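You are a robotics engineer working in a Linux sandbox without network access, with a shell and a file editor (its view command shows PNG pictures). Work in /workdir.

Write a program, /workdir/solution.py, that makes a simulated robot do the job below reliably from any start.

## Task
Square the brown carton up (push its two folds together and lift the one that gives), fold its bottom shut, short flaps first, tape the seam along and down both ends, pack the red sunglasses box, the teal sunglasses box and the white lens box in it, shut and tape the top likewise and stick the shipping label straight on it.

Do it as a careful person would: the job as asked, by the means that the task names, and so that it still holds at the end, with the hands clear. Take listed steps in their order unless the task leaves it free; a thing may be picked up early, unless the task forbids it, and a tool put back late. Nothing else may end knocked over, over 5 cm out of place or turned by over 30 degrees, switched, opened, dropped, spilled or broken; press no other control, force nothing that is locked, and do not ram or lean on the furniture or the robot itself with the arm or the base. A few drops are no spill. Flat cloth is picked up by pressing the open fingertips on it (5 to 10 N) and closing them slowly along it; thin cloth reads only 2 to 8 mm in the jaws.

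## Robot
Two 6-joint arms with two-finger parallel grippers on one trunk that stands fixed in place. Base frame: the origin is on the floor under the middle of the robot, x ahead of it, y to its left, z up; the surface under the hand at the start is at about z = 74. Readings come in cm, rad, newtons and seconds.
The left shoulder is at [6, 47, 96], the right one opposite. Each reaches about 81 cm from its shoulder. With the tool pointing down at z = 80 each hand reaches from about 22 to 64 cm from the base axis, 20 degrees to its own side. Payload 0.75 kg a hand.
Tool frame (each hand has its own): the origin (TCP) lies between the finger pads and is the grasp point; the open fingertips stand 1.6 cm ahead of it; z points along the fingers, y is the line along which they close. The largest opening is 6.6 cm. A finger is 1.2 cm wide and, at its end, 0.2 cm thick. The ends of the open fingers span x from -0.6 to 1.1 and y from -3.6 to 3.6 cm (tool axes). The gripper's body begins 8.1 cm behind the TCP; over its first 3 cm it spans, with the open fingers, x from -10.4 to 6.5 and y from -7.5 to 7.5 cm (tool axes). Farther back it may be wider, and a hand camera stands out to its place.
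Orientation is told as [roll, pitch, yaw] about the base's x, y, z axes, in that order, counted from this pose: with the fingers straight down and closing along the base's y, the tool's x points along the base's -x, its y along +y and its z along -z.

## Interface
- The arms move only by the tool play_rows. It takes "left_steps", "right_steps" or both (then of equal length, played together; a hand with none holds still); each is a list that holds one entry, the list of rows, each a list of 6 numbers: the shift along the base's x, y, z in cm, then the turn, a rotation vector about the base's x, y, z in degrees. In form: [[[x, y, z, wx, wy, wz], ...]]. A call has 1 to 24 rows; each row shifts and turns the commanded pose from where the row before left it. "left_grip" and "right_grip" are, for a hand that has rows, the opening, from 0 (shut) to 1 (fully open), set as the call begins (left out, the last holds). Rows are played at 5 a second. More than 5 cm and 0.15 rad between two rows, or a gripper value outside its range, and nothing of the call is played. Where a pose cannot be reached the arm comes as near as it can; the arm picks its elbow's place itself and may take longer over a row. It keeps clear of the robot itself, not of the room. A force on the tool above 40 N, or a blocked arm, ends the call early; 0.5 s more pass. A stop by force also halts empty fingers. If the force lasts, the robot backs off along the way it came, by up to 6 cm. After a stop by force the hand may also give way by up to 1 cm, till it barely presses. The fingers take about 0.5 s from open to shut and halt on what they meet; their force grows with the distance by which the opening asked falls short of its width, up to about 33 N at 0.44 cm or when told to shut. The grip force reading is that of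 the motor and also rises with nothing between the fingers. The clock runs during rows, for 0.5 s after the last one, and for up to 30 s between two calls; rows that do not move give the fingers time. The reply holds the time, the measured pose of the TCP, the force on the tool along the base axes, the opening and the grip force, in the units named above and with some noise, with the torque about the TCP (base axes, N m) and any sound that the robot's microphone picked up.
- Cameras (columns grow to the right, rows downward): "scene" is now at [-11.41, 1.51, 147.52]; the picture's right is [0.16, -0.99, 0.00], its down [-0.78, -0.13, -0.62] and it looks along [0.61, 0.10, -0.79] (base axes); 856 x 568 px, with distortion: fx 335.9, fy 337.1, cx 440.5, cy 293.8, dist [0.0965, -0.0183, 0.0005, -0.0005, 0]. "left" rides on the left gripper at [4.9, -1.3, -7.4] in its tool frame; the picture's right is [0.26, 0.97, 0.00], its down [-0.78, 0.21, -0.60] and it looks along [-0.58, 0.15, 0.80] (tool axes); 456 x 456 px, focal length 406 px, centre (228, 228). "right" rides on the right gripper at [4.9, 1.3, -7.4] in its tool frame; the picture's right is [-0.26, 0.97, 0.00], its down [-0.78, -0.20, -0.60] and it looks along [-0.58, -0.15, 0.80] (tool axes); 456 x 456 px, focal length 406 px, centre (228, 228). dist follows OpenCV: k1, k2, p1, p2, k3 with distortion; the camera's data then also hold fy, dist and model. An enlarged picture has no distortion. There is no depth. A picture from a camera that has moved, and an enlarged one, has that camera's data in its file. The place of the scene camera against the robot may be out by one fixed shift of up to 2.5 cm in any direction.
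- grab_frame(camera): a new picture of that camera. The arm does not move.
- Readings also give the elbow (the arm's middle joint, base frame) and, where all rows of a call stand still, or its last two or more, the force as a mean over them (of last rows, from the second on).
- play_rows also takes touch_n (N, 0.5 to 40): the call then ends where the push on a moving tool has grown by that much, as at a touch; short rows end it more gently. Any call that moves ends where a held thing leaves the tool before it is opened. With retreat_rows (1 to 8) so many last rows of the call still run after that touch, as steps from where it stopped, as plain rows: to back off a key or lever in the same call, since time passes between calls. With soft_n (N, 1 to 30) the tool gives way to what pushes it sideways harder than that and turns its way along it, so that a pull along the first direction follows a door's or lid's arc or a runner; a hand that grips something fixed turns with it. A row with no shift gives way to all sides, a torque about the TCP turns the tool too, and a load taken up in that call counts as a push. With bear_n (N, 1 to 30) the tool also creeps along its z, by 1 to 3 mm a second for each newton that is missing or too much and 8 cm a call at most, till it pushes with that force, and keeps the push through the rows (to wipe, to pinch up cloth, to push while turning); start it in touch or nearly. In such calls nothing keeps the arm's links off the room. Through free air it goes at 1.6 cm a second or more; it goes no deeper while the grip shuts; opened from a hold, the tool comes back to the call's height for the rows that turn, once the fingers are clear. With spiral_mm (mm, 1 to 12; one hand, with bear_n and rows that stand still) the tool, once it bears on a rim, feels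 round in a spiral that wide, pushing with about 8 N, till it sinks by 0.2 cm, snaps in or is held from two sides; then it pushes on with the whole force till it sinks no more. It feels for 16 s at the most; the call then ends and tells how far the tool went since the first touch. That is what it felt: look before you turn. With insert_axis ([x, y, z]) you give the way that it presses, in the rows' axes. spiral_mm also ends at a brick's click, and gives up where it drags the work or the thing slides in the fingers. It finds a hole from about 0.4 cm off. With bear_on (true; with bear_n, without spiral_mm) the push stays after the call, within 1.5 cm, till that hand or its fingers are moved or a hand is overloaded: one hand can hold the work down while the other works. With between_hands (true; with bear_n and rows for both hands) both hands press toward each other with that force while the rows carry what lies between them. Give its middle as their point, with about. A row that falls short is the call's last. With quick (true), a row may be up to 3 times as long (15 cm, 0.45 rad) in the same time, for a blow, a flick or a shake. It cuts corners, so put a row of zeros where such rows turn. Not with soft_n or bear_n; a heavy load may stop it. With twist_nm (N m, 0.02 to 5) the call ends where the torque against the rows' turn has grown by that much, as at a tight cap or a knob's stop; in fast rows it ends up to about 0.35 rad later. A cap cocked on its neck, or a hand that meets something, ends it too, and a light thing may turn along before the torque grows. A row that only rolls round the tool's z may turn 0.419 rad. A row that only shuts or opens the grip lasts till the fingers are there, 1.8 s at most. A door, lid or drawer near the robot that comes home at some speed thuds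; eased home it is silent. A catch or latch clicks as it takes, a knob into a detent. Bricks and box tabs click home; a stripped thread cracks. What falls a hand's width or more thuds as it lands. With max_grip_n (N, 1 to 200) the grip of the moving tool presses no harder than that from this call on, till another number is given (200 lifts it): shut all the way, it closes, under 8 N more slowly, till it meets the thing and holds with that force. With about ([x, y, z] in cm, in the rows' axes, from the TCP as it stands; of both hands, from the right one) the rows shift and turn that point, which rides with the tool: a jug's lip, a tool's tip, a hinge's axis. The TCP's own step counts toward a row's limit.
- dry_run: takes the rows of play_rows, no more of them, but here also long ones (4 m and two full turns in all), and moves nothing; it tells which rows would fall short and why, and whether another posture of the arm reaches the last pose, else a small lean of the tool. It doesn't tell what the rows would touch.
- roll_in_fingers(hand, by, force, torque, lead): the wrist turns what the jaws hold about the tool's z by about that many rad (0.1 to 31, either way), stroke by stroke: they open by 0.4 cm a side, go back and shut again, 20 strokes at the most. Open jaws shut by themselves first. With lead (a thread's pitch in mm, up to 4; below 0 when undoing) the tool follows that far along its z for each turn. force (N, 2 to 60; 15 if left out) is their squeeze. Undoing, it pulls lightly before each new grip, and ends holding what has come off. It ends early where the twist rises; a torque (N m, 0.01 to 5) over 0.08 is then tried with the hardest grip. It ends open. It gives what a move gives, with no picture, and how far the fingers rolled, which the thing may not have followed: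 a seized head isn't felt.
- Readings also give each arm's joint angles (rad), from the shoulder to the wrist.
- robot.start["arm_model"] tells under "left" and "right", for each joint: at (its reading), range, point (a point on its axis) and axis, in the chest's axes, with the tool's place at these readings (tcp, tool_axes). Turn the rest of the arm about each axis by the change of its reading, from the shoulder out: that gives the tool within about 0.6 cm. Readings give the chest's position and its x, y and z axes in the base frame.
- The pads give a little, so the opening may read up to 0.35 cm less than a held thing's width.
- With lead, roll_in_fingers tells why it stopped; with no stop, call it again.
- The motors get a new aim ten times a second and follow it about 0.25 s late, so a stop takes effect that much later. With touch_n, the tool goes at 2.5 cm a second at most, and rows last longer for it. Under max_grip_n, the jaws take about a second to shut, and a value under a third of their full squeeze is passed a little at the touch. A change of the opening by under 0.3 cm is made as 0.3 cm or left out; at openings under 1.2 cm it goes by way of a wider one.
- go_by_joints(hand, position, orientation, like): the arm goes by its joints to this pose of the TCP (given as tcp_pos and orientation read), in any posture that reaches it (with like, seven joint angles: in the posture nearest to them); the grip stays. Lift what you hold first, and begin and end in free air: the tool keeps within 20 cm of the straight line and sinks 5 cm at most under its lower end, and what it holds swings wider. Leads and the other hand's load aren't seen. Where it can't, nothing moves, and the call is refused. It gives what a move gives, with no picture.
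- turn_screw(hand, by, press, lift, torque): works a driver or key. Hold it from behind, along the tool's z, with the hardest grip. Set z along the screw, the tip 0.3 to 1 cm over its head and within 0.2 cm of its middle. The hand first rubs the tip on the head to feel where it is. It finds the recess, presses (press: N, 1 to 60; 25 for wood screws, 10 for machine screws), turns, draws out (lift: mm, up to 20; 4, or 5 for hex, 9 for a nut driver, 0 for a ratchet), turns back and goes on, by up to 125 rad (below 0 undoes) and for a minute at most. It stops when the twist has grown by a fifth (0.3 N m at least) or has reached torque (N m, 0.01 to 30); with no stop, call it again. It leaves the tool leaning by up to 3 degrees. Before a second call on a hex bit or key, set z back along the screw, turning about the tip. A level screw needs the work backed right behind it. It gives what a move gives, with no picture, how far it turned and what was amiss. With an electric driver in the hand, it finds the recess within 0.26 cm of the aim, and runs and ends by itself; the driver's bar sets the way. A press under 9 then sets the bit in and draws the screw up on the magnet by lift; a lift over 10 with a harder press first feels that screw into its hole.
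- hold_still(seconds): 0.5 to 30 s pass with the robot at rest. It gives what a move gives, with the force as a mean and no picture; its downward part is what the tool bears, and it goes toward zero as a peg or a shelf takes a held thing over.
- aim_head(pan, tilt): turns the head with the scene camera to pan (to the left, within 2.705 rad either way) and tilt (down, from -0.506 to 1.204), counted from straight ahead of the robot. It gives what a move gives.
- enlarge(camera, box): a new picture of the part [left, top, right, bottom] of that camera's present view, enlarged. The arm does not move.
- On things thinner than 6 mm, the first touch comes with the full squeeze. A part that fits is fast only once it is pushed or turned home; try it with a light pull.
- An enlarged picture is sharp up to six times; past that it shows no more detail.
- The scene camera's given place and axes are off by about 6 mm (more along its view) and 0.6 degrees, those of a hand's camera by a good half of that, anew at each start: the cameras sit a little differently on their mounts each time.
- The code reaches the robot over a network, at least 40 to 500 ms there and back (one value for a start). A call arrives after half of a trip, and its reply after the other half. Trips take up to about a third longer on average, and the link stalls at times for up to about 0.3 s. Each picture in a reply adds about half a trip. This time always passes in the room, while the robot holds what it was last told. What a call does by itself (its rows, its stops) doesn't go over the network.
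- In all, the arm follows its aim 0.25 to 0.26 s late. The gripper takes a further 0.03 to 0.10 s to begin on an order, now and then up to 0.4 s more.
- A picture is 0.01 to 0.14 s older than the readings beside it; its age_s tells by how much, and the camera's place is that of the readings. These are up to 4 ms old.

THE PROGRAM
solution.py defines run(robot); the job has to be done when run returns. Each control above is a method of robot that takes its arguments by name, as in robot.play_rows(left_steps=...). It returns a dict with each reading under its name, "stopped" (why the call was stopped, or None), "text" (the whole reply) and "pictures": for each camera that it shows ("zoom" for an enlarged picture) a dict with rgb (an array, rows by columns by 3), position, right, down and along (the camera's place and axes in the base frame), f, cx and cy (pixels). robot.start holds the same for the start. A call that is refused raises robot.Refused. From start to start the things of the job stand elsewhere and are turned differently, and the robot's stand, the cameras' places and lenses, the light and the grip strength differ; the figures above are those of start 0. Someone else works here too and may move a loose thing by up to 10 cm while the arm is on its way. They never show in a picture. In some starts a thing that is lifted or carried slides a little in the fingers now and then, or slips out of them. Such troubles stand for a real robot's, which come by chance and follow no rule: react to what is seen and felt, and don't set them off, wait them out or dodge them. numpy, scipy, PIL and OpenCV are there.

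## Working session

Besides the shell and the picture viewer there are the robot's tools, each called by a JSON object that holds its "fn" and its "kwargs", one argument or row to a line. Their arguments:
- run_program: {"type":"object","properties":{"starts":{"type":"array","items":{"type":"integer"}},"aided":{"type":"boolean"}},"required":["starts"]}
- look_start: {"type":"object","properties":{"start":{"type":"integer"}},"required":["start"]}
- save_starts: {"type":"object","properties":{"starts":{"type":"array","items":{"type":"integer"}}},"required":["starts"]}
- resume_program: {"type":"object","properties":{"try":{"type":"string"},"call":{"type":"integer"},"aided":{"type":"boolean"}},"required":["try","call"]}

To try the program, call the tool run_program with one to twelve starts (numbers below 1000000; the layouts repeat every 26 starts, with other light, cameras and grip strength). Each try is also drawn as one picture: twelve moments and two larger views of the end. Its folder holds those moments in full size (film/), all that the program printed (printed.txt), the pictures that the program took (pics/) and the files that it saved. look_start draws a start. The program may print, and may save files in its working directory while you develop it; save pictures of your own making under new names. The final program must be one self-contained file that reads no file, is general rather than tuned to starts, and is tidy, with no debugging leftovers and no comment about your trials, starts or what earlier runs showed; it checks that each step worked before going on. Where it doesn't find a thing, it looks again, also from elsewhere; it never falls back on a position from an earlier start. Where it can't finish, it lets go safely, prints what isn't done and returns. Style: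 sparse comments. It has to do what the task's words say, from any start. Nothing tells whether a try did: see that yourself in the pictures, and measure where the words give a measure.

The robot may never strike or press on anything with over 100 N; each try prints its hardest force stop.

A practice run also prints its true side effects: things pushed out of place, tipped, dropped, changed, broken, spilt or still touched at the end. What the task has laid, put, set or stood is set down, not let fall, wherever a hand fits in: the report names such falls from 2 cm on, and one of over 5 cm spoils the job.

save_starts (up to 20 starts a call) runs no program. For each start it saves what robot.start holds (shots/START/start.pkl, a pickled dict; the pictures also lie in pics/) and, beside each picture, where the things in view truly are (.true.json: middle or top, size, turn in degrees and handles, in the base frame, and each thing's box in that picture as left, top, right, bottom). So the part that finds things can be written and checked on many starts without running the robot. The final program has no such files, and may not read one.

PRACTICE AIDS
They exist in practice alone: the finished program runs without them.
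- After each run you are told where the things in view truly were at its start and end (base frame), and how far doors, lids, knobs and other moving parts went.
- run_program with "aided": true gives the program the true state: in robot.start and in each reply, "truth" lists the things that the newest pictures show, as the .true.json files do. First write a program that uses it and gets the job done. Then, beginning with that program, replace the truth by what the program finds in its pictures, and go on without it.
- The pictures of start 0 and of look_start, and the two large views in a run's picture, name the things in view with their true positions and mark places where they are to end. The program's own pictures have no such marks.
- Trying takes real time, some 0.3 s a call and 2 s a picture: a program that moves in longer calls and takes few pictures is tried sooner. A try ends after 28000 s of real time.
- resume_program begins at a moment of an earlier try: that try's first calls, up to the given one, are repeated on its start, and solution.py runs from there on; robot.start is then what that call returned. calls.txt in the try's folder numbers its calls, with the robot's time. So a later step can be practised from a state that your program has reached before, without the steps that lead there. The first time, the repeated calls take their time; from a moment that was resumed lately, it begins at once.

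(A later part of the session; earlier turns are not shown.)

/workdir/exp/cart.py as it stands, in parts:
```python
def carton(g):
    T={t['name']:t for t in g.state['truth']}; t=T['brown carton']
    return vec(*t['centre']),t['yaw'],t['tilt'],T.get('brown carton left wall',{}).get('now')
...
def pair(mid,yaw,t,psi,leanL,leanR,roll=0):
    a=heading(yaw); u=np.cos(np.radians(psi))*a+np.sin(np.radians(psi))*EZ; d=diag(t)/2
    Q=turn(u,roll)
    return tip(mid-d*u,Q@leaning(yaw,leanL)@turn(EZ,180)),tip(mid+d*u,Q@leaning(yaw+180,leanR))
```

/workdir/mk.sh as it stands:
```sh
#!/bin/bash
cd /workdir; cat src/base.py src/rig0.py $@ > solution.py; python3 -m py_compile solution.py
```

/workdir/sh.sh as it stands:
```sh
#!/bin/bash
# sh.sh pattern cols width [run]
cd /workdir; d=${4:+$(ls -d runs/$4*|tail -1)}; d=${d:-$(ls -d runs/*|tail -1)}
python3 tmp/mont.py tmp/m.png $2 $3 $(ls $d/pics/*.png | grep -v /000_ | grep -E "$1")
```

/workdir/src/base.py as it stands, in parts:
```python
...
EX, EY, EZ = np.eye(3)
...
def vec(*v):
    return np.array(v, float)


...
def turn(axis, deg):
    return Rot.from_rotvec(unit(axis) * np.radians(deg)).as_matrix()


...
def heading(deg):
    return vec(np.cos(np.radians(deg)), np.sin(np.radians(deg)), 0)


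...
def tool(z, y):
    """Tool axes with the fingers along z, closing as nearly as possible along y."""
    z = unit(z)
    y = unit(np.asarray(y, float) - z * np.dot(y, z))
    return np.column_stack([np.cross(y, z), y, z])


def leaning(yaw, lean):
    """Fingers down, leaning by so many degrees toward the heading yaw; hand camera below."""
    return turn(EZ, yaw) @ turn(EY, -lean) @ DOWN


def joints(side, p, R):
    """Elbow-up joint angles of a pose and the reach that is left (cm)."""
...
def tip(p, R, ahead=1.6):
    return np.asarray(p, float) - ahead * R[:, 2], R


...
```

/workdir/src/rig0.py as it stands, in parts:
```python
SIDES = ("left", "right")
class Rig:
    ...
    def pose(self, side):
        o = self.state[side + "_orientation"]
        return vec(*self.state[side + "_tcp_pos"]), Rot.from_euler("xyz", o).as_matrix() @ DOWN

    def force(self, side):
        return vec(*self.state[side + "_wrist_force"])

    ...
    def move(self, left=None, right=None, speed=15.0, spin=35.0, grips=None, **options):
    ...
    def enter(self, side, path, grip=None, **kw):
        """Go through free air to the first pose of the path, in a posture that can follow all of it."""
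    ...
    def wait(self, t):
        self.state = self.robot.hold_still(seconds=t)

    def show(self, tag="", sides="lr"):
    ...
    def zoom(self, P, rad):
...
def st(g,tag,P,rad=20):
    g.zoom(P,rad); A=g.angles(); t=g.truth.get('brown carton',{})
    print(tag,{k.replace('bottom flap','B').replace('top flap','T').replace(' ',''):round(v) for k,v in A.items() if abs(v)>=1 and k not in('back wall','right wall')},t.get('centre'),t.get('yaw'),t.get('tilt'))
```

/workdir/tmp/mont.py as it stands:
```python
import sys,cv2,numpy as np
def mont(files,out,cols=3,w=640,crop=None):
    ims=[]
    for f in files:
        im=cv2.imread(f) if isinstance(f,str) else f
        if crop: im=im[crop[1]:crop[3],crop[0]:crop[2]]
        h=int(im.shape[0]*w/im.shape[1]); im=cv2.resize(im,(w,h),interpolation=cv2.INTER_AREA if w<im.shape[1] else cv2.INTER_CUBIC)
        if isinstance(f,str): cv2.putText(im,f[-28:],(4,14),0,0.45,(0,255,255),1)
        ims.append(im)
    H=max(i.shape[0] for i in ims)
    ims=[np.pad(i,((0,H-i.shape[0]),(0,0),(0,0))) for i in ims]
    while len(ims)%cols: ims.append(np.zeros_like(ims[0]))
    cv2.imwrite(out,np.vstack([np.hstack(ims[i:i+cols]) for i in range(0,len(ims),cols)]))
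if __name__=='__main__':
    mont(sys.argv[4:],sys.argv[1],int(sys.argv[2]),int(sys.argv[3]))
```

View /workdir/tmp/m.png

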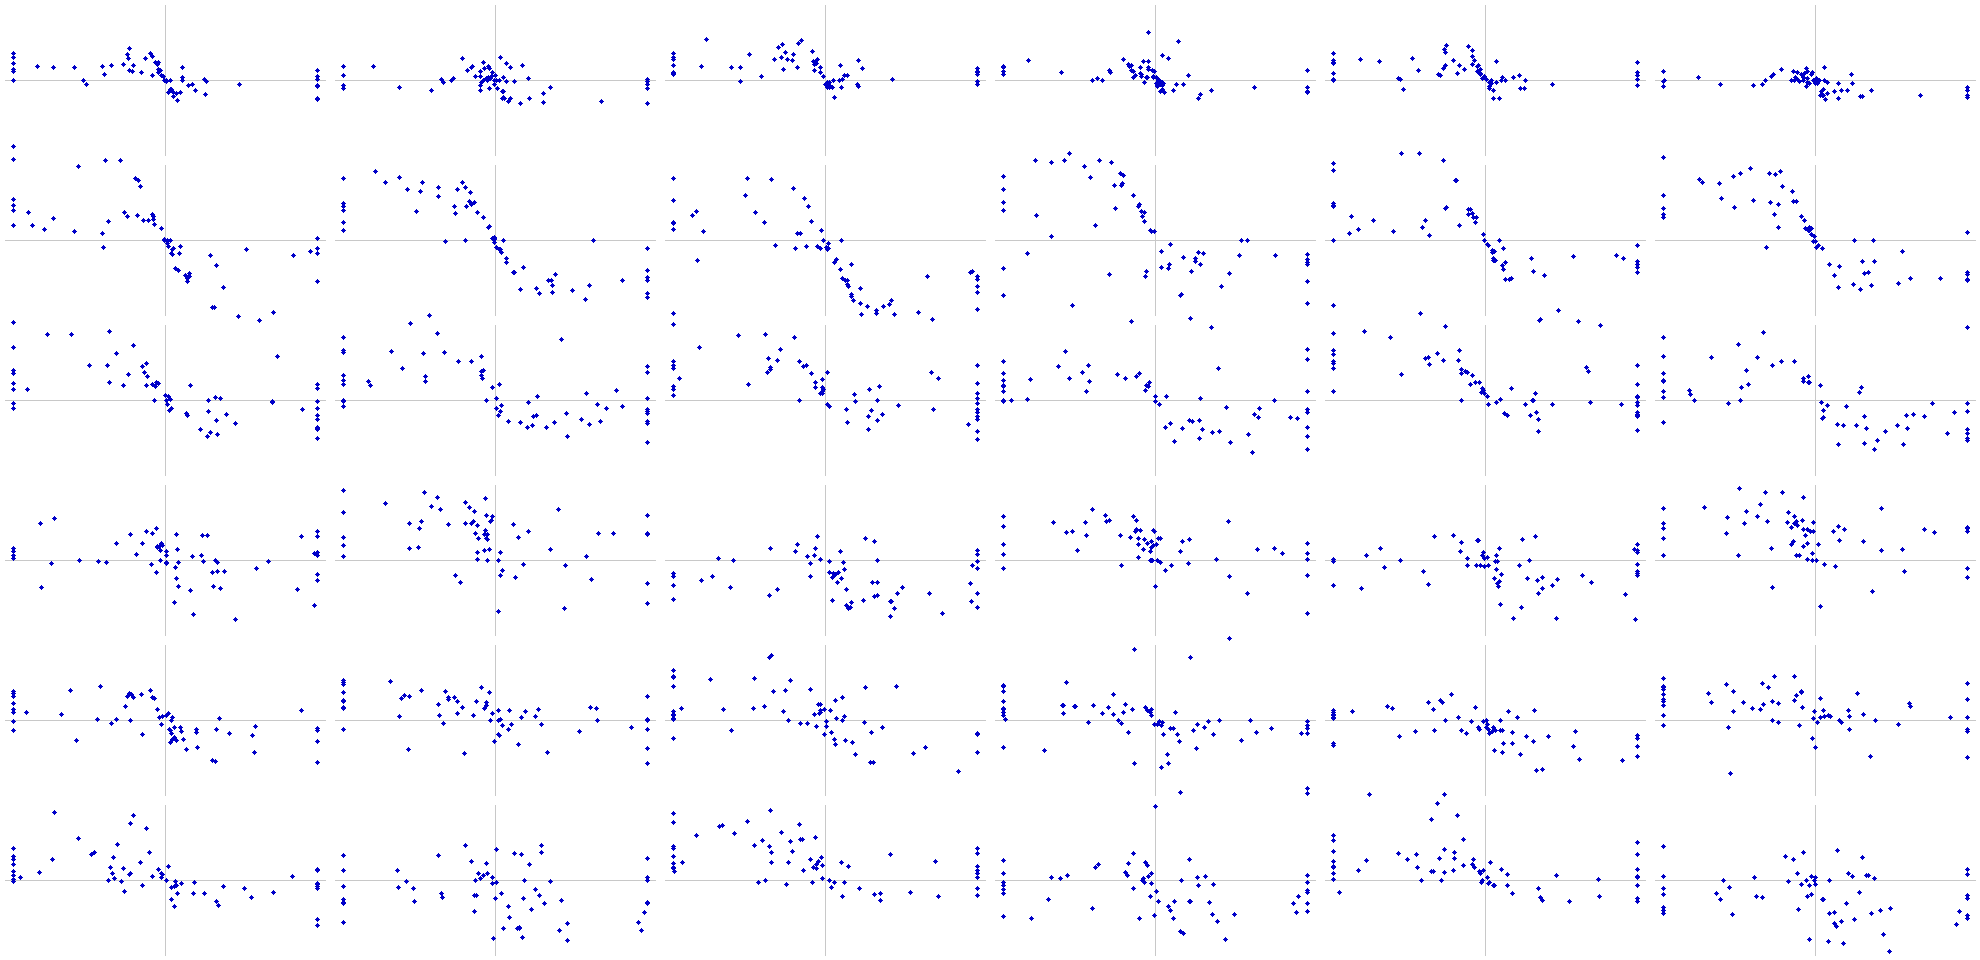

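```bash
cd /workdir
cut -c1-150 runs/015_start5/calls.txt | tail -5
cat > exp/e12.py <<'EOF'
def run(robot):
    g=Rig(robot)
    C,yaw,_,_=carton(g); C[2]=74; a=heading(yaw); Lf=C-12.2*a+.3*EZ; H=C+12*a+.4*EZ
    g.show('start'); print(carton(g))
    g.aim['left']=(g.aim['left'][0]+vec(-1.2,-1.58,-.6),g.aim['left'][1]); g.aim['right']=(g.aim['right'][0]+vec(.5,2,1),g.aim['right'][1])
    RL=leaning(yaw,20)@turn(EZ,180)
    def arc(t): return tip(H+np.interp(t,[10,45],[15.6,16.6])*(np.cos(np.radians(t))*a+np.sin(np.radians(t))*EZ)+.8*EZ,leaning(yaw+180,np.interp(t,[10,45],[20,45])))
    g.move(right=[arc(t) for t in (20,30,45,55)],left=[(g.aim['left'][0],None)]*2+[tip(Lf,RL)],speed=5); g.show('55'); print(carton(g))
    def mid(t): return Lf+(24*a+17*(np.cos(np.radians(t))*a+np.sin(np.radians(t))*EZ))/2
    M=mid(55); st(g,'55',M,25)
    def go(tag,*ws):
        P=[pair(*w) for w in ws]
        g.move(left=[p[0] for p in P],right=[p[1] for p in P],speed=6,spin=20); g.show(tag); st(g,tag,ws[-1][0],25)
    M2=vec(43,M[1],90)
    go('level',(M+3*EZ,yaw,62,15,35,45),(M2,yaw,70,0,60,60))
    M3=vec(43,-10,93)
    go('up',(M3,yaw,90,0,75,75))
    go('120',(M3,yaw,105,0,80,80),(M3,yaw,120,0,85,85))
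    go('down',(vec(43,-10,90.5),yaw,120,0,85,85))
    go('back',(vec(43,-10,89.5),yaw,100,0,85,85),(vec(43,-10,87),yaw,80,0,75,75),(vec(43,-10,85),yaw,60,0,60,60),(vec(43,-10,85),yaw,20,0,60,60))
EOF
./mk.sh exp/cart.py exp/e12.py
```

```text
12 21.3 s play_rows
13 23.1 s play_rows
14 24.8 s play_rows
15 26.4 s play_rows
16 26.6 s enlarge
```

{"fn": "resume_program", "kwargs": {
  "try": "015_start5",
  "call": 15,
  "aided": true
}}

```text
start 5: the program ran to its end; ended at 45 s after 13 calls; force stops 0; side effects: none; picture: runs/018_start5/film.png
truly, at the start (base frame, cm): brown carton middle [49.9, -6.0, 74.2], turned -90.0 degrees; red sunglasses box middle [38.6, 12.4, 76.1], turned -156.0 degrees; brown carton inside top [45.4, -6.0, 82.8], turned -90.0 degrees; teal sunglasses box middle [40.8, 28.2, 76.1], turned 39.0 degrees; white lens box middle [66.0, 11.1, 76.0], turned -141.0 degrees; shipping label middle [65.9, 24.0, 81.5], turned -90.0 degrees; brown carton left bottom flap middle [40.9, -2.5, 74.9], turned to 0.0 degrees (shut 90.0, open 0.0); brown carton front bottom flap middle [40.5, -6.0, 74.2], turned to 0.0 degrees (shut 90.0, open 0.0); brown carton left wall middle [49.9, -2.5, 74.9], turned to 2.0 degrees (shut 90.0, open 0.0); brown carton back bottom flap middle [40.5, -23.0, 75.2], turned to 0.0 degrees (shut 90.0, open 0.0); brown carton right bottom flap middle [40.9, -26.5, 74.5], turned to -0.0 degrees (shut 90.0, open 0.0); label feeder middle [68.5, 24.0, 77.7], turned -90.0 degrees; brown carton back wall middle [49.9, -23.0, 75.2], turned to 178.0 degrees (shut 90.0, open 0.0); brown carton left top flap middle [58.9, -2.5, 74.9], turned to 0.0 degrees (shut 90.0, open 0.0); brown carton front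 top flap middle [59.3, -6.0, 74.2], turned to 0.0 degrees (shut 90.0, open 0.0); brown carton back top flap middle [59.3, -23.0, 75.2], turned to 0.0 degrees (shut 90.0, open 0.0)
truly, at the end (base frame, cm): brown carton middle [38.0, -0.8, 76.9], turned -101.0 degrees; red sunglasses box middle [38.6, 12.4, 76.1], turned -156.0 degrees; brown carton inside top [33.2, -1.9, 85.3], turned -101.0 degrees; teal sunglasses box middle [40.8, 28.2, 76.1], turned 39.0 degrees; white lens box middle [66.0, 11.1, 76.0], turned -141.0 degrees; shipping label middle [65.9, 24.0, 81.5], turned -90.0 degrees; brown carton left wall middle [38.9, 3.6, 84.4], turned to 44.3 degrees (shut 90.0, open 0.0); brown carton left top flap middle [47.7, 1.8, 84.4], turned to -0.3 degrees (shut 90.0, open 0.0); brown carton right top flap middle [43.0, -21.3, 78.6], turned to 0.8 degrees (shut 90.0, open 0.0); brown carton back top flap middle [44.3, -17.0, 86.1], turned to 0.0 degrees (shut 90.0, open 0.0); brown carton right wall middle [34.2, -19.6, 78.6], turned to 44.3 degrees (shut 90.0, open 0.0); brown carton left bottom flap middle [30.0, 5.3, 84.4], turned to 0.1 degrees (shut 90.0, open 0.0); brown carton back wall middle [35.1, -15.1, 86.1], turned to 135.7 degrees (shut 90.0, open 0.0); brown carton front top flap middle [47.2, -2.7, 76.9], turned to 0.8 degrees (shut 90.0, open 0.0); brown carton front bottom flap middle [28.8, 1.0, 77.0], turned to 1.1 degrees (shut 90.0, open 0.0); brown carton right bottom flap middle [25.4, -17.8, 78.6], turned to -0.0 degrees (shut 90.0, open 0.0)
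truly, parts that move: brown carton left bottom flap turns from 90 (shut) to 0 (open) degrees: 0 at the start, 0 to 0.1 on the way, 0.1 at the end; brown carton front bottom flap turns from 90 (shut) to 0 (open) degrees: 0 at the start, 0 to 1.2 on the way, 1.1 at the end; brown carton left wall turns from 90 (shut) to 0 (open) degrees: 2 at the start, 2 to 119.8 on the way, 44.3 at the end; brown carton back bottom flap turns from 90 (shut) to 0 (open) degrees: 0 at the start, 0 to 0 on the way, 0 at the end; brown carton right bottom flap turns from 90 (shut) to 0 (open) degrees: -0 at the start, -0 to -0 on the way, -0 at the end; brown carton back wall turns from 90 (shut) to 0 (open) degrees: 178 at the start, 60.2 to 178 on the way, 135.7 at the end; brown carton left top flap turns from 90 (shut) to 0 (open) degrees: 0 at the start, -0.3 to 0 on the way, -0.3 at the end; brown carton front top flap turns from 90 (shut) to 0 (open) degrees: 0 at the start, 0 to 0.8 on the way, 0.8 at the end
start t=26 | l p[51.1  6.5 75.3] e[0. 0. 0.] r[0. 0. 0.] F[-6.5 15.9  6.5] g0.00 q[ 18.  55. 119.] | r p[ 50.  -35.8  79.2] e[0. 0. 0.] r[0. 0. 0.] F[ -2.  -14.3  -2.1] g0.00 q[ 23.  53. -96.]
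(array([50.5, -6.4, 74.2]), -92.0, 0, 10.9)
55 t=30 | l p[51.4  7.1 75.9] e[0.48 0.8  0.06] r[-0.1  0.7 -0.3] F[-5.6  8.8 -0.6] g0.00 q[ 20.  58. 114.] | r p[ 49.7 -29.6  89.6] e[-0.03 -0.53 -0.29] r[ 0.9 -1.4 -0.8] F[-0.8 -5.8  2.9] g0.00 q[  54.   61. -114.]
(array([50.6, -6. , 74.6]), -93.0, 2, 54.9)
55 {'leftwall': 55} [50.6, -6.0, 74.6] -93.0 2
level t=35 | l p[44.   7.  89.7] e[ 0.41 -0.19 -1.12] r[-0.1  1.2 -0.4] F[ 4.5  0.2 -2.4] g0.00 q[79. 52. 65.] | r p[ 42.5 -29.1  90.8] e[0.15 0.29 0.05] r[ 1.  -1.2 -1. ] F[ 3.4 -1.5 -1.4] g0.00 q[  72.   66. -134.]
level {'leftwall': 74} [44.7, -4.5, 84.0] -89.0 36
up t=37 | l p[44.1  5.9 94. ] e[ 0.49 -0.31  0.63] r[-0.9 -0.4 -0.3] F[1.3 1.7 0.4] g0.00 q[96. 60. 52.] | r p[ 42.8 -26.2  94.7] e[0.36 0.05 1.25] r[ 0.6 -3.  -1.8] F[ 1.  -2.   0.5] g0.00 q[  86.   75. -141.]
up {'leftwall': 90, 'frontB': 1} [40.4, -3.0, 85.6] -86.0 46
120 t=39 | l p[43.8  2.4 93.4] e[0.33 0.12 0.28] r[-0.9  0.   0.3] F[-2.8  3.1  0.5] g0.00 q[109.  65.  44.] | r p[ 42.7 -22.2  94.2] e[0.09 0.08 1.06] r[ 0.8 -1.9 -2.7] F[-2.2 -1.9  1.6] g0.00 q[  98.   79. -148.]
120 {'leftwall': 119, 'frontB': 1} [39.0, -4.5, 84.6] -95.0 51
down t=41 | l p[43.7  2.3 91.1] e[0.29 0.04 0.45] r[-1.1  0.   0.3] F[-1.5  3.3  1. ] g0.00 q[111.  66.  41.] | r p[ 42.5 -22.1  91.7] e[-0.05  0.17  1.09] r[ 0.9 -1.7 -2.7] F[-2.8 -1.2  1.5] g0.00 q[  99.   80. -152.]
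down {'rightT': 2, 'leftwall': 120, 'frontB': 1} [37.4, -4.3, 83.3] -107.0 49
back t=45 | l p[43.8 11.3 85.2] e[ 0.08 -0.28 -0.62] r[-1.1  1.4 -0.3] F[ 2.8 -2.3 -1.5] g0.00 q[84. 55. 52.] | r p[ 42.1 -31.   86.1] e[-0.11  0.59  0.29] r[ 1.6 -1.3 -1.3] F[ 3.3  0.3 -1.9] g0.00 q[  74.   66. -144.]
back {'leftwall': 45, 'frontB': 1} [38.0, -0.8, 76.9] -101.0 13
```

```bash
cd /workdir; ./sh.sh zoom 3 560
```

```text
(no output)
```

View /workdir/tmp/m.png

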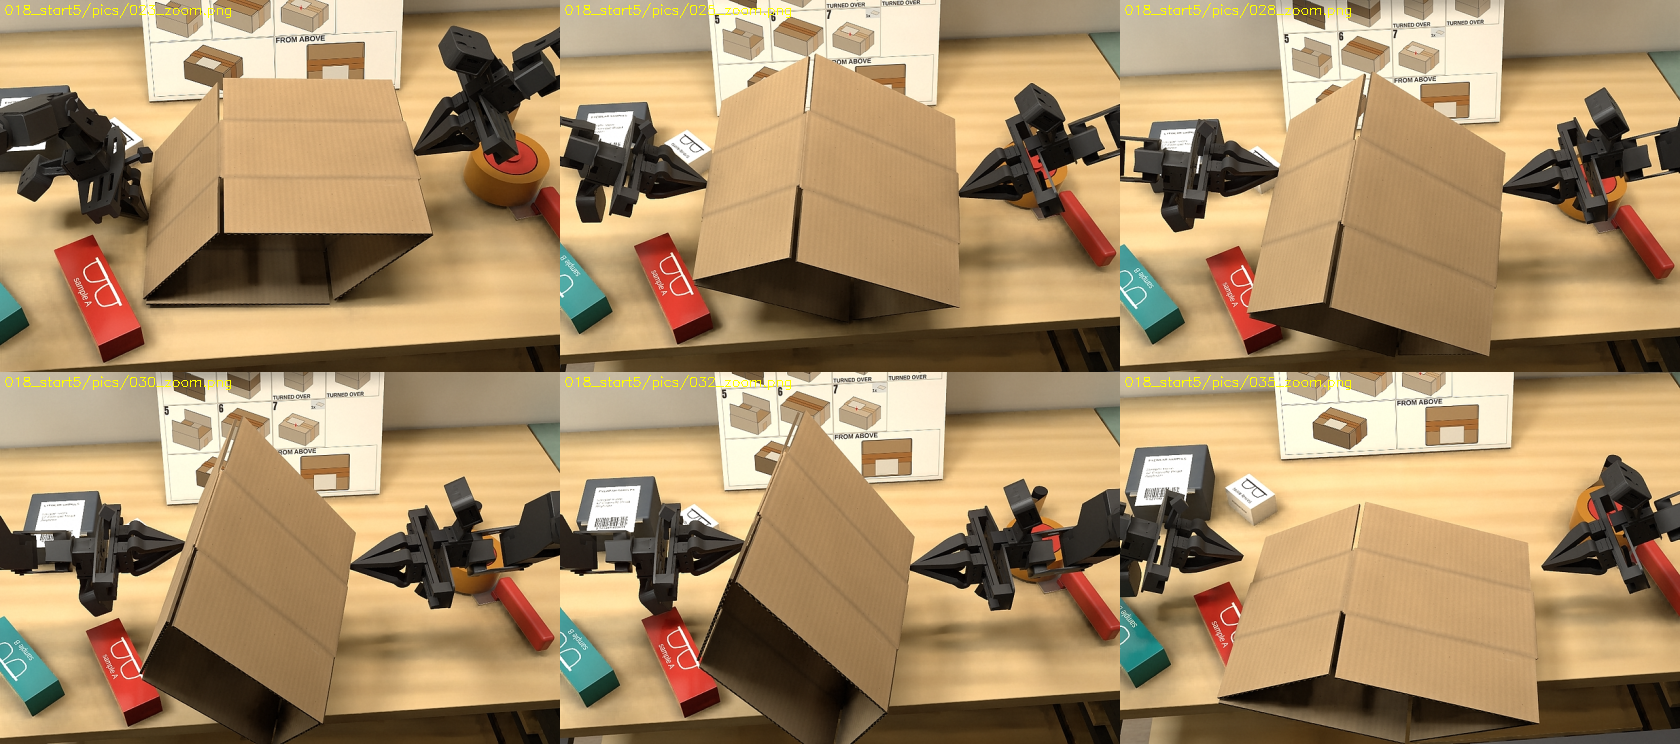

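```bash
cd /workdir
cat > exp/cart.py <<'EOF'
def carton(g):
    T={t['name']:t for t in g.state['truth']}; t=T.get('brown carton')
    if not t: return None
    return vec(*t['centre']),t['yaw'],t['tilt'],T.get('brown carton left wall',{}).get('now')
def diag(t): return np.sqrt(24**2+17**2+2*24*17*np.cos(np.radians(t)))
def open_up(g,off=3.0,gap=2.4):
    C,yaw,_,_=carton(g); C[2]=74; a=heading(yaw); C=C-off*heading(yaw+90)
    Lf=C-12.2*a; Rf=C+29*a+(gap/2)*a
    RL=leaning(yaw,20)@turn(EZ,180); RR=leaning(yaw+180,20)@turn(EZ,90)
    g.enter('right',[tip(Rf+1.8*a+14*EZ,RR)],gap/6.6); g.enter('left',[tip(Lf-1.5*a+14*EZ,RL)],0)
    g.move(left=tip(Lf-1.5*a+2*EZ,RL),right=tip(Rf+1.8*a+2.5*EZ,RR),speed=10)
    for s in SIDES:
        g.move(**{s:(g.aim[s][0]-4*EZ,None)},speed=1.5,touch_n=5)
    g.show('set')
    g.move(left=(g.aim['left'][0]+3.0*a-.4*EZ,None),right=(g.aim['right'][0]-3.2*a-.6*EZ,None),speed=3); g.show('push'); print(carton(g))
    H=C+12*a+.4*EZ
    def arc(t):
        R=leaning(yaw+180,np.interp(t,[10,45],[20,45]))@turn(EZ,90)
        up=R[:,1]*np.sign(R[2,1])
        return tip(H+np.interp(t,[10,45],[15.6,16.6])*(np.cos(np.radians(t))*a+np.sin(np.radians(t))*EZ)+.8*EZ-up*gap/2*(t<40),R)
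    g.move(right=[arc(t) for t in (10,20,30)],speed=4); g.show('30'); print(carton(g))
    g.move(right=[arc(t) for t in (45,55)],left=[(g.aim['left'][0],None),tip(Lf+.3*EZ,RL)],speed=5,grips={'right':0}); g.show('55'); print(carton(g))
    return Lf+.3*EZ,yaw
def pair(mid,yaw,t,psi,leanL,leanR):
    a=heading(yaw); u=np.cos(np.radians(psi))*a+np.sin(np.radians(psi))*EZ; d=diag(t)/2
    return tip(mid-d*u,leaning(yaw,leanL)@turn(EZ,180)),tip(mid+d*u,leaning(yaw+180,leanR)@turn(EZ,90))
EOF
cat > exp/e13.py <<'EOF'
def run(robot):
    g=Rig(robot)
    Lf,yaw=open_up(g); a=heading(yaw)
    def mid(t): return Lf+(24*a+17*(np.cos(np.radians(t))*a+np.sin(np.radians(t))*EZ))/2
    M=mid(55); st(g,'55',M,25)
    if carton(g)[3]<30: return
    def go(tag,*ws):
        P=[pair(*w) for w in ws]
        g.move(left=[p[0] for p in P],right=[p[1] for p in P],speed=6,spin=20); g.show(tag); st(g,tag,ws[-1][0],25)
    go('level',(M+3*EZ,yaw,60,15,35,45),(vec(43,M[1]-2,88),yaw,62,0,60,60))
    M3=vec(42,-12,96)
    go('up',(M3,-90,66,0,75,75))
    go('150',(M3,-90,100,0,80,80),(M3,-90,150,0,80,80))
    g.wait(15)
    go('down',(M3,-90,115,0,80,80),(vec(42,-12,90.3),-90,115,0,80,80))
    go('back',(vec(42,-12,90.3),-90,90,0,80,80),(vec(42,-12,90.3),-90,20,0,80,80))
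EOF
./mk.sh exp/cart.py exp/e13.py; cat > pr.sh <<'EOF'
#!/bin/bash
cd /workdir; cut -c1-${1:-300} $(ls -d runs/*|tail -1)/printed.txt
EOF
chmod +x pr.sh
```

```text
(no output)
```

{"fn": "run_program", "kwargs": {
  "starts": [5],
  "aided": true
}}

```text
start 5: the program ran to its end; ended at 56 s after 21 calls; force stops 0; side effects: none; picture: runs/019_start5/film.png
truly, at the start (base frame, cm): brown carton middle [49.9, -6.0, 74.2], turned -90.0 degrees; red sunglasses box middle [38.6, 12.4, 76.1], turned -156.0 degrees; brown carton inside top [45.4, -6.0, 82.8], turned -90.0 degrees; teal sunglasses box middle [40.8, 28.2, 76.1], turned 39.0 degrees; white lens box middle [66.0, 11.1, 76.0], turned -141.0 degrees; shipping label middle [65.9, 24.0, 81.5], turned -90.0 degrees; brown carton left bottom flap middle [40.9, -2.5, 74.9], turned to 0.0 degrees (shut 90.0, open 0.0); brown carton front bottom flap middle [40.5, -6.0, 74.2], turned to 0.0 degrees (shut 90.0, open 0.0); brown carton left wall middle [49.9, -2.5, 74.9], turned to 2.0 degrees (shut 90.0, open 0.0); brown carton back bottom flap middle [40.5, -23.0, 75.2], turned to 0.0 degrees (shut 90.0, open 0.0); brown carton right bottom flap middle [40.9, -26.5, 74.5], turned to -0.0 degrees (shut 90.0, open 0.0); label feeder middle [68.5, 24.0, 77.7], turned -90.0 degrees; brown carton back wall middle [49.9, -23.0, 75.2], turned to 178.0 degrees (shut 90.0, open 0.0); brown carton left top flap middle [58.9, -2.5, 74.9], turned to 0.0 degrees (shut 90.0, open 0.0); brown carton front top flap middle [59.3, -6.0, 74.2], turned to 0.0 degrees (shut 90.0, open 0.0); brown carton back top flap middle [59.3, -23.0, 75.2], turned to 0.0 degrees (shut 90.0, open 0.0)
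truly, at the end (base frame, cm): brown carton middle [50.0, -3.0, 74.2], turned -92.0 degrees; red sunglasses box middle [38.5, 12.8, 76.1], turned -158.0 degrees; brown carton inside top [45.6, -2.9, 82.8], turned -92.0 degrees; teal sunglasses box middle [40.8, 28.2, 76.1], turned 39.0 degrees; white lens box middle [66.1, 11.2, 76.0], turned -141.0 degrees; shipping label middle [65.9, 24.0, 81.5], turned -90.0 degrees; brown carton left bottom flap middle [41.1, 0.8, 75.9], turned to 0.2 degrees (shut 90.0, open 0.0); brown carton right bottom flap middle [40.4, -23.2, 75.5], turned to -0.1 degrees (shut 90.0, open 0.0); brown carton left wall middle [50.1, 0.6, 75.9], turned to 8.9 degrees (shut 90.0, open 0.0); brown carton back bottom flap middle [40.2, -19.6, 77.2], turned to 0.0 degrees (shut 90.0, open 0.0); brown carton back wall middle [49.5, -19.8, 77.2], turned to 171.1 degrees (shut 90.0, open 0.0); brown carton front bottom flap middle [40.6, -2.8, 74.2], turned to 0.0 degrees (shut 90.0, open 0.0); red tape gun middle [52.3, -47.1, 76.9], turned 10.0 degrees; brown carton left top flap middle [59.1, 0.3, 75.9], turned to -0.0 degrees (shut 90.0, open 0.0); brown carton back top flap middle [58.9, -20.1, 77.2], turned to 0.0 degrees (shut 90.0, open 0.0); brown carton front top flap middle [59.4, -3.3, 74.2], turned to 0.0 degrees (shut 90.0, open 0.0)
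truly, parts that move: brown carton left bottom flap turns from 90 (shut) to 0 (open) degrees: 0 at the start, 0 to 0.2 on the way, 0.2 at the end; brown carton front bottom flap turns from 90 (shut) to 0 (open) degrees: 0 at the start, 0 to 0 on the way, 0 at the end; brown carton left wall turns from 90 (shut) to 0 (open) degrees: 2 at the start, 2 to 51.6 on the way, 8.9 at the end; brown carton back bottom flap turns from 90 (shut) to 0 (open) degrees: 0 at the start, 0 to 0 on the way, 0 at the end; brown carton right bottom flap turns from 90 (shut) to 0 (open) degrees: -0 at the start, -0.1 to -0 on the way, -0.1 at the end; brown carton back wall turns from 90 (shut) to 0 (open) degrees: 178 at the start, 128.4 to 178 on the way, 171.1 at the end; brown carton left top flap turns from 90 (shut) to 0 (open) degrees: 0 at the start, 0 to 0 on the way, -0 at the end; brown carton front top flap turns from 90 (shut) to 0 (open) degrees: 0 at the start, 0 to 0 on the way, 0 at the end
set t=15 | l p[46.6  8.6 75.3] e[-0.01 -0.01  0.01] r[0. 0. 0.] F[-0.8  0.2 -0.5] g0.00 q[ 20.  48. 116.] | r p[ 46.9 -38.6  76.3] e[0. 0. 0.] r[0. 0. 0.] F[-0.3  0.4  4.6] g2.38 q[ 31.  43. -21.] stopped in row 14 (right hand): the force on the tool changed by as much as was asked; the commanded pose now lies on the row's line, as far along as the tool got
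push t=17 | l p[47.4  6.5 75.7] e[0.82 0.89 0.82] r[ 0.3 -0.6  0.5] F[-7.6 14.   7.3] g0.00 q[ 18.  51. 120.] | r p[ 47.  -36.9  76.3] e[ 0.1  -1.54  0.62] r[-0.3 -0.3 -0.5] F[ -7.8 -13.6  11.4] g2.30 q[ 32.  42. -19.]
(array([50.3, -6.1, 74.2]), -91.0, 0, 2.0)
30 t=21 | l p[47.7  6.6 75.7] e[1.05 1.04 0.84] r[ 0.4 -0.5  0.7] F[-6.1 16.7 11.3] g0.00 q[ 17.  51. 120.] | r p[ 46.8 -36.2  82.6] e[-0.1  -2.27 -1.38] r[-1.8  1.1 -1.2] F[ -1.7 -18.8   0.5] g2.20 q[ 41.  55. -25.]
(array([50.3, -5.9, 76. ]), -92.0, 9, 2.0)
55 t=23 | l p[47.6  7.  75.8] e[ 0.73  0.27 -0.  ] r[ 0.2 -0.3  0.8] F[6.4 0.2 4.8] g0.00 q[ 20.  48. 117.] | r p[ 47.1 -29.8  89.4] e[ 0.22 -1.15 -0.52] r[-0.3  0.6 -1.4] F[-1.1 -8.6  5.6] g0.00 q[ 53.  62. -24.]
(array([50.3, -6.1, 74.2]), -92.0, 0, 51.2)
55 {'leftwall': 51} [50.3, -6.0, 74.2] -92.0 0
level t=28 | l p[43.1  6.1 87.7] e[ 0.12 -0.3  -1.07] r[0.7 1.  0.7] F[ 2.6 -1.5 -1. ] g0.00 q[84. 47. 61.] | r p[ 43.3 -31.7  89.3] e[0.31 0.07 0.5 ] r[-0.3 -0.6 -0.5] F[ 0.6 -0.5  0.1] g0.00 q[ 67.  69. -45.]
level {'leftwall': 9} [50.0, -3.0, 74.2] -92.0 0
up t=30 | l p[42.5  6.4 95.5] e[ 0.54 -0.47 -0.93] r[0.6 1.3 0.7] F[ 4.3 -2.5 -1.9] g0.00 q[97. 56. 54.] | r p[ 42.2 -30.8  95.9] e[ 0.22  0.04 -0.47] r[-0.4  0.9 -0.5] F[ 4.3  1.  -1.8] g0.00 q[ 76.  82. -44.]
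up {'leftwall': 9} [50.0, -3.0, 74.2] -92.0 0
150 t=34 | l p[42.4 -4.3 96.7] e[ 0.4  -0.2   0.44] r[-0.1  0.2  1.1] F[-2.   2.4  0.4] g0.00 q[107.  50.  55.] | r p[ 42.  -20.   96.7] e[ 0.05 -0.08  0.44] r[-0.4  0.2 -0.4] F[-3.2 -0.7  0.4] g0.00 q[ 91.  74. -45.]
150 {'leftwall': 9} [50.0, -3.0, 74.2] -92.0 0
down t=53 | l p[42.4  0.6 91.5] e[ 0.35 -0.38  0.95] r[-0.4 -0.3  1. ] F[ 0.8 -0.6  0.7] g0.00 q[111.  57.  42.] | r p[ 42.2 -24.9  91.3] e[0.22 0.04 0.73] r[-0.2 -0.5 -0.4] F[0.9 0.3 1.1] g0.00 q[ 88.  79. -56.]
down {'leftwall': 9} [50.0, -3.0, 74.2] -92.0 0
back t=56 | l p[42.2  9.3 89.8] e[ 0.25 -0.49 -0.82] r[0.4 1.7 1.2] F[ 2.9 -1.8 -1.9] g0.00 q[106.  65.  38.] | r p[ 42.  -33.5  91.2] e[0.   0.24 0.65] r[-0.2  0.2 -0.8] F[-3.   0.5  1.7] g0.00 q[ 77.  87. -56.]
back {'leftwall': 9} [50.0, -3.0, 74.2] -92.0 0
```

```bash
cd /workdir; ./sh.sh zoom 3 520
```

```text
(no output)
```

View /workdir/tmp/m.png

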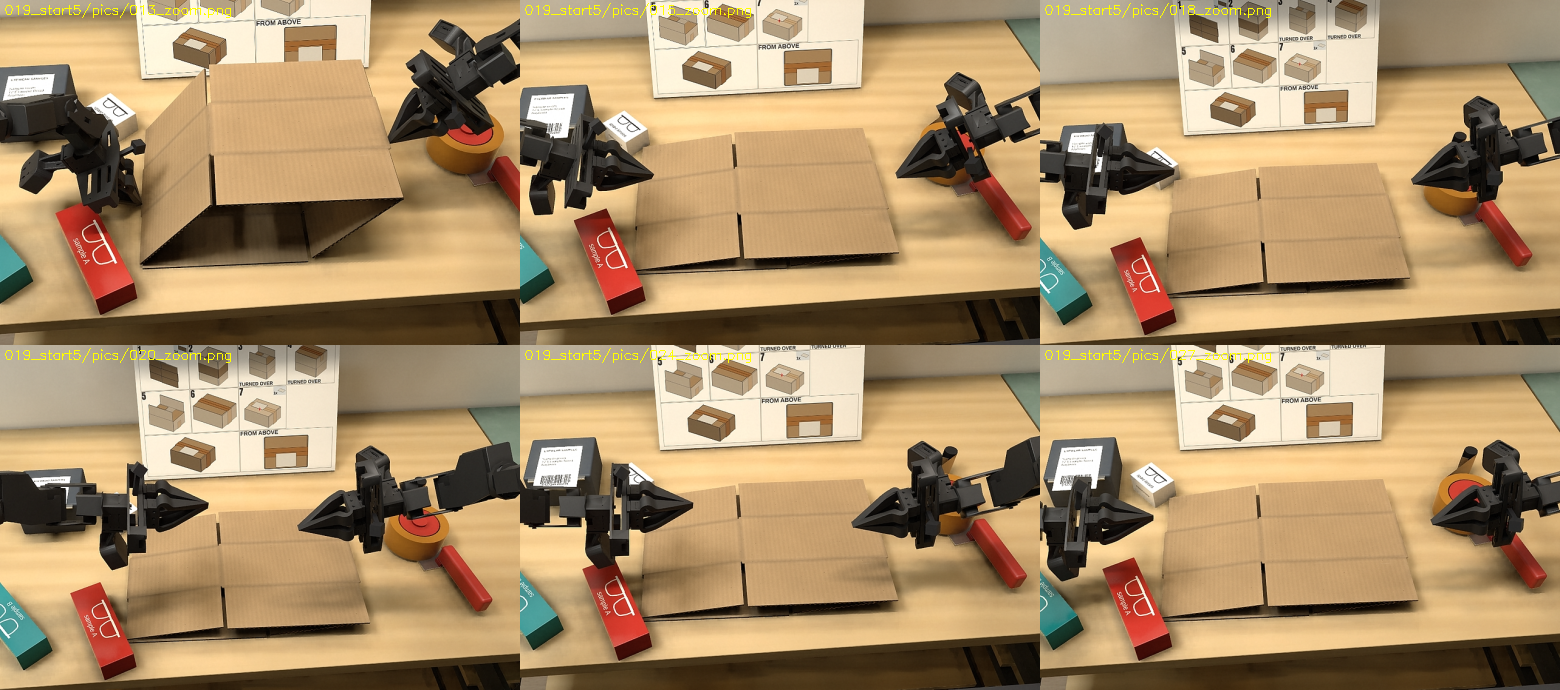

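```bash
cd /workdir; cat > exp/e14.py <<'EOF'
def run(robot):
    g=Rig(robot)
    P=vec(28,-3,112)
    for roll,gap in ((0,0),(90,0)):
        R=tool(EY,vec(-.7,0,.7))@turn(EZ,roll)
        g.enter('right',[tip(P,R)],gap); g.zoom(P-4*EY,6)
    def hand(s,yaw,roll,lean): return leaning(yaw+180*(s=='right'),lean)@turn(EZ,roll)
    L=[(180,20,0),(90,32,0),(180,12,0),(90,32,.4)]; Rr=[(0,20,0),(90,32,1.0),(90,32,1.5),(90,32,2.0)]
    first=1
    for l in L:
      for r in Rr:
        g.zoom(vec(50,-12,74),25) if first else 0
        C,yaw,_,_=carton(g); C[2]=74; a=heading(yaw); C=C-2.5*heading(yaw+90)
        Lf=C-12.2*a; Rf=C+29*a+r[2]/2*a
        RL=hand('left',yaw,*l[:2]); RR=hand('right',yaw,*r[:2])
        if first: g.enter('right',[tip(Rf+1.8*a+14*EZ,RR)],0); g.enter('left',[tip(Lf-1.5*a+14*EZ,RL)],0); first=0
        g.move(left=tip(Lf-1.5*a+8*EZ,RL),right=tip(Rf+1.8*a+8*EZ,RR),speed=10,grips={'left':l[2]/6.6,'right':r[2]/6.6})
        g.move(left=tip(Lf-1.5*a+1.5*EZ,RL),right=tip(Rf+1.8*a+2.2*EZ,RR),speed=10)
        for s in SIDES: g.move(**{s:(g.aim[s][0]-4*EZ,None)},speed=1.5,touch_n=5)
        z=[g.pose(s)[0][2] for s in SIDES]
        g.move(left=(g.aim['left'][0]+3.3*a-.8*EZ,None),right=(g.aim['right'][0]-3.7*a-.6*EZ,None),speed=3)
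        out=[carton(g)[3]]; F=[g.force(s)@a for s in SIDES]; dz=[g.pose(s)[0][2]-k for s,k in zip(SIDES,z)]; up=0
        for k in range(4):
            g.move(right=(g.aim['right'][0]+(2 if k==0 else 1)*EZ-.1*a,None),speed=3); c=carton(g); out+=[c[2:]]; up+=2 if k==0 else 1
            if c[3]>3.5 or c[2]>2: break
        print(l,r,'F',np.round(F),'dz',np.round(dz,1),out)
        g.move(right=(g.aim['right'][0]-(up-1)*EZ+.4*a,None),speed=3)
        g.move(left=(g.aim['left'][0]-3.3*a+.8*EZ,None),right=(g.aim['right'][0]+3.7*a,None),speed=3)
        g.move(left=(g.aim['left'][0]+7*EZ,None),right=(g.aim['right'][0]+7*EZ,None))
EOF
./mk.sh exp/cart.py exp/e14.py
```

```text
(no output)
```

{"fn": "run_program", "kwargs": {
  "starts": [5],
  "aided": true
}}

```text
start 5: the program ran to its end; ended at 380 s after 195 calls; force stops 1, the hardest at 46 N; side effects: none; picture: runs/020_start5/film.png
truly, at the start (base frame, cm): brown carton middle [49.9, -6.0, 74.2], turned -90.0 degrees; red sunglasses box middle [38.6, 12.4, 76.1], turned -156.0 degrees; brown carton inside top [45.4, -6.0, 82.8], turned -90.0 degrees; teal sunglasses box middle [40.8, 28.2, 76.1], turned 39.0 degrees; white lens box middle [66.0, 11.1, 76.0], turned -141.0 degrees; shipping label middle [65.9, 24.0, 81.5], turned -90.0 degrees; brown carton left bottom flap middle [40.9, -2.5, 74.9], turned to 0.0 degrees (shut 90.0, open 0.0); brown carton front bottom flap middle [40.5, -6.0, 74.2], turned to 0.0 degrees (shut 90.0, open 0.0); brown carton left wall middle [49.9, -2.5, 74.9], turned to 2.0 degrees (shut 90.0, open 0.0); brown carton back bottom flap middle [40.5, -23.0, 75.2], turned to 0.0 degrees (shut 90.0, open 0.0); brown carton right bottom flap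 middle [40.9, -26.5, 74.5], turned to -0.0 degrees (shut 90.0, open 0.0); label feeder middle [68.5, 24.0, 77.7], turned -90.0 degrees; brown carton back wall middle [49.9, -23.0, 75.2], turned to 178.0 degrees (shut 90.0, open 0.0); brown carton left top flap middle [58.9, -2.5, 74.9], turned to 0.0 degrees (shut 90.0, open 0.0); brown carton front top flap middle [59.3, -6.0, 74.2], turned to 0.0 degrees (shut 90.0, open 0.0); brown carton back top flap middle [59.3, -23.0, 75.2], turned to 0.0 degrees (shut 90.0, open 0.0)
truly, at the end (base frame, cm): brown carton middle [51.8, -10.7, 74.2], turned -89.0 degrees; red sunglasses box middle [37.5, 12.2, 76.1], turned -156.0 degrees; brown carton inside top [47.3, -10.8, 82.8], turned -89.0 degrees; teal sunglasses box middle [40.8, 28.2, 76.1], turned 39.0 degrees; white lens box middle [66.0, 11.1, 76.0], turned -141.0 degrees; shipping label middle [65.9, 24.0, 81.5], turned -90.0 degrees; red tape gun middle [53.6, -47.3, 76.9], turned 8.0 degrees; brown carton right wall middle [52.3, -31.2, 74.5], turned to 2.0 degrees (shut 90.0, open 0.0); brown carton right bottom flap middle [43.3, -31.4, 74.5], turned to -0.0 degrees (shut 90.0, open 0.0); brown carton back wall middle [52.2, -27.6, 75.2], turned to 178.0 degrees (shut 90.0, open 0.0); brown carton left wall middle [51.7, -7.1, 74.9], turned to 2.0 degrees (shut 90.0, open 0.0); brown carton back bottom flap middle [42.8, -27.9, 75.1], turned to 0.4 degrees (shut 90.0, open 0.0); brown carton left bottom flap middle [42.7, -7.4, 74.9], turned to 0.1 degrees (shut 90.0, open 0.0); brown carton left top flap middle [60.7, -6.9, 74.9], turned to 0.1 degrees (shut 90.0, open 0.0); brown carton back top flap middle [61.6, -27.4, 75.1], turned to 0.4 degrees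 (shut 90.0, open 0.0); brown carton front bottom flap middle [42.4, -10.9, 74.2], turned to 0.0 degrees (shut 90.0, open 0.0)
truly, parts that move: brown carton left bottom flap turns from 90 (shut) to 0 (open) degrees: 0 at the start, 0 to 0.1 on the way, 0.1 at the end; brown carton front bottom flap turns from 90 (shut) to 0 (open) degrees: 0 at the start, 0 to 0 on the way, 0 at the end; brown carton left wall turns from 90 (shut) to 0 (open) degrees: 2 at the start, 2 to 4.4 on the way, 2 at the end; brown carton back bottom flap turns from 90 (shut) to 0 (open) degrees: 0 at the start, 0 to 0.4 on the way, 0.4 at the end; brown carton right bottom flap turns from 90 (shut) to 0 (open) degrees: -0 at the start, -0.1 to -0 on the way, -0 at the end; brown carton back wall turns from 90 (shut) to 0 (open) degrees: 178 at the start, 175.6 to 178 on the way, 178 at the end; brown carton left top flap turns from 90 (shut) to 0 (open) degrees: 0 at the start, 0 to 0.1 on the way, 0.1 at the end; brown carton front top flap turns from 90 (shut) to 0 (open) degrees: 0 at the start, 0 to 0.2 on the way, 0.1 at the end
(180, 20, 0) (0, 20, 0) F [-18.  17.] dz [-0. -0.] [2.0, (0, 2.0), (1, 2.0), (2, 2.0), (4, 2.0)]
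(180, 20, 0) (90, 32, 1.0) F [-20.  18.] dz [ 0.4 -0.1] [2.0, (0, 2.0), (1, 2.0), (3, 2.0)]
(180, 20, 0) (90, 32, 1.5) F [-16.  19.] dz [ 0.3 -0.1] [2.0, (0, 2.0), (1, 2.0), (3, 2.0)]
(180, 20, 0) (90, 32, 2.0) F [-16.  18.] dz [ 0.4 -0. ] [2.0, (0, 2.0), (1, 2.0), (3, 2.0)]
(90, 32, 0) (0, 20, 0) F [-2.  0.] dz [-1.1 -1.1] [2.0, (0, 2.0), (0, 2.0), (0, 2.0), (0, 2.0)]
(90, 32, 0) (90, 32, 1.0) F [-3.  1.] dz [-1.1 -1. ] [2.0, (0, 2.0), (0, 2.0), (0, 2.0), (0, 2.0)]
(90, 32, 0) (90, 32, 1.5) F [-9.  1.] dz [0. 0.] [2.0, (0, 2.0), (2, 2.0), (3, 2.0)]
(90, 32, 0) (90, 32, 2.0) F [-3. -0.] dz [-1.  -0.8] [2.0, (0, 2.0), (0, 2.0), (0, 2.0), (0, 2.0)]
(180, 12, 0) (0, 20, 0) F [5. 1.] dz [ 0.4 -0. ] [2.0, (0, 2.0), (0, 2.0), (0, 2.0), (0, 2.0)]
(180, 12, 0) (90, 32, 1.0) F [-19.  16.] dz [ 0.3 -0.1] [2.0, (0, 2.0), (2, 2.0), (3, 2.0)]
(180, 12, 0) (90, 32, 1.5) F [-6.  1.] dz [ 0. -0.] [2.0, (0, 2.0), (0, 2.0), (0, 2.0), (0, 2.0)]
(180, 12, 0) (90, 32, 2.0) F [-6.  1.] dz [ 0.1 -0.2] [2.0, (0, 2.0), (0, 2.0), (0, 2.0), (0, 2.0)]
(90, 32, 0.4) (0, 20, 0) F [-4.  1.] dz [-1.  -0.5] [2.0, (0, 2.0), (0, 2.0), (0, 2.0), (0, 2.0)]
(90, 32, 0.4) (90, 32, 1.0) F [-4. -0.] dz [-1.1 -0.8] [2.0, (0, 2.0), (0, 2.0), (0, 2.0), (0, 2.0)]
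(90, 32, 0.4) (90, 32, 1.5) F [-2.  1.] dz [-1.2 -0.6] [2.0, (0, 2.0), (0, 2.0), (0, 2.0), (0, 2.0)]
(90, 32, 0.4) (90, 32, 2.0) F [-4. -1.] dz [-1.2 -0.6] [2.0, (0, 2.0), (0, 2.0), (0, 2.0), (0, 2.0)]
```

```bash
cd /workdir; python3 tmp/mont.py tmp/m.png 2 800 $(ls $(ls -d runs/*|tail -1)/pics/*zoom.png | head -2)
```

```text
(no output)
```

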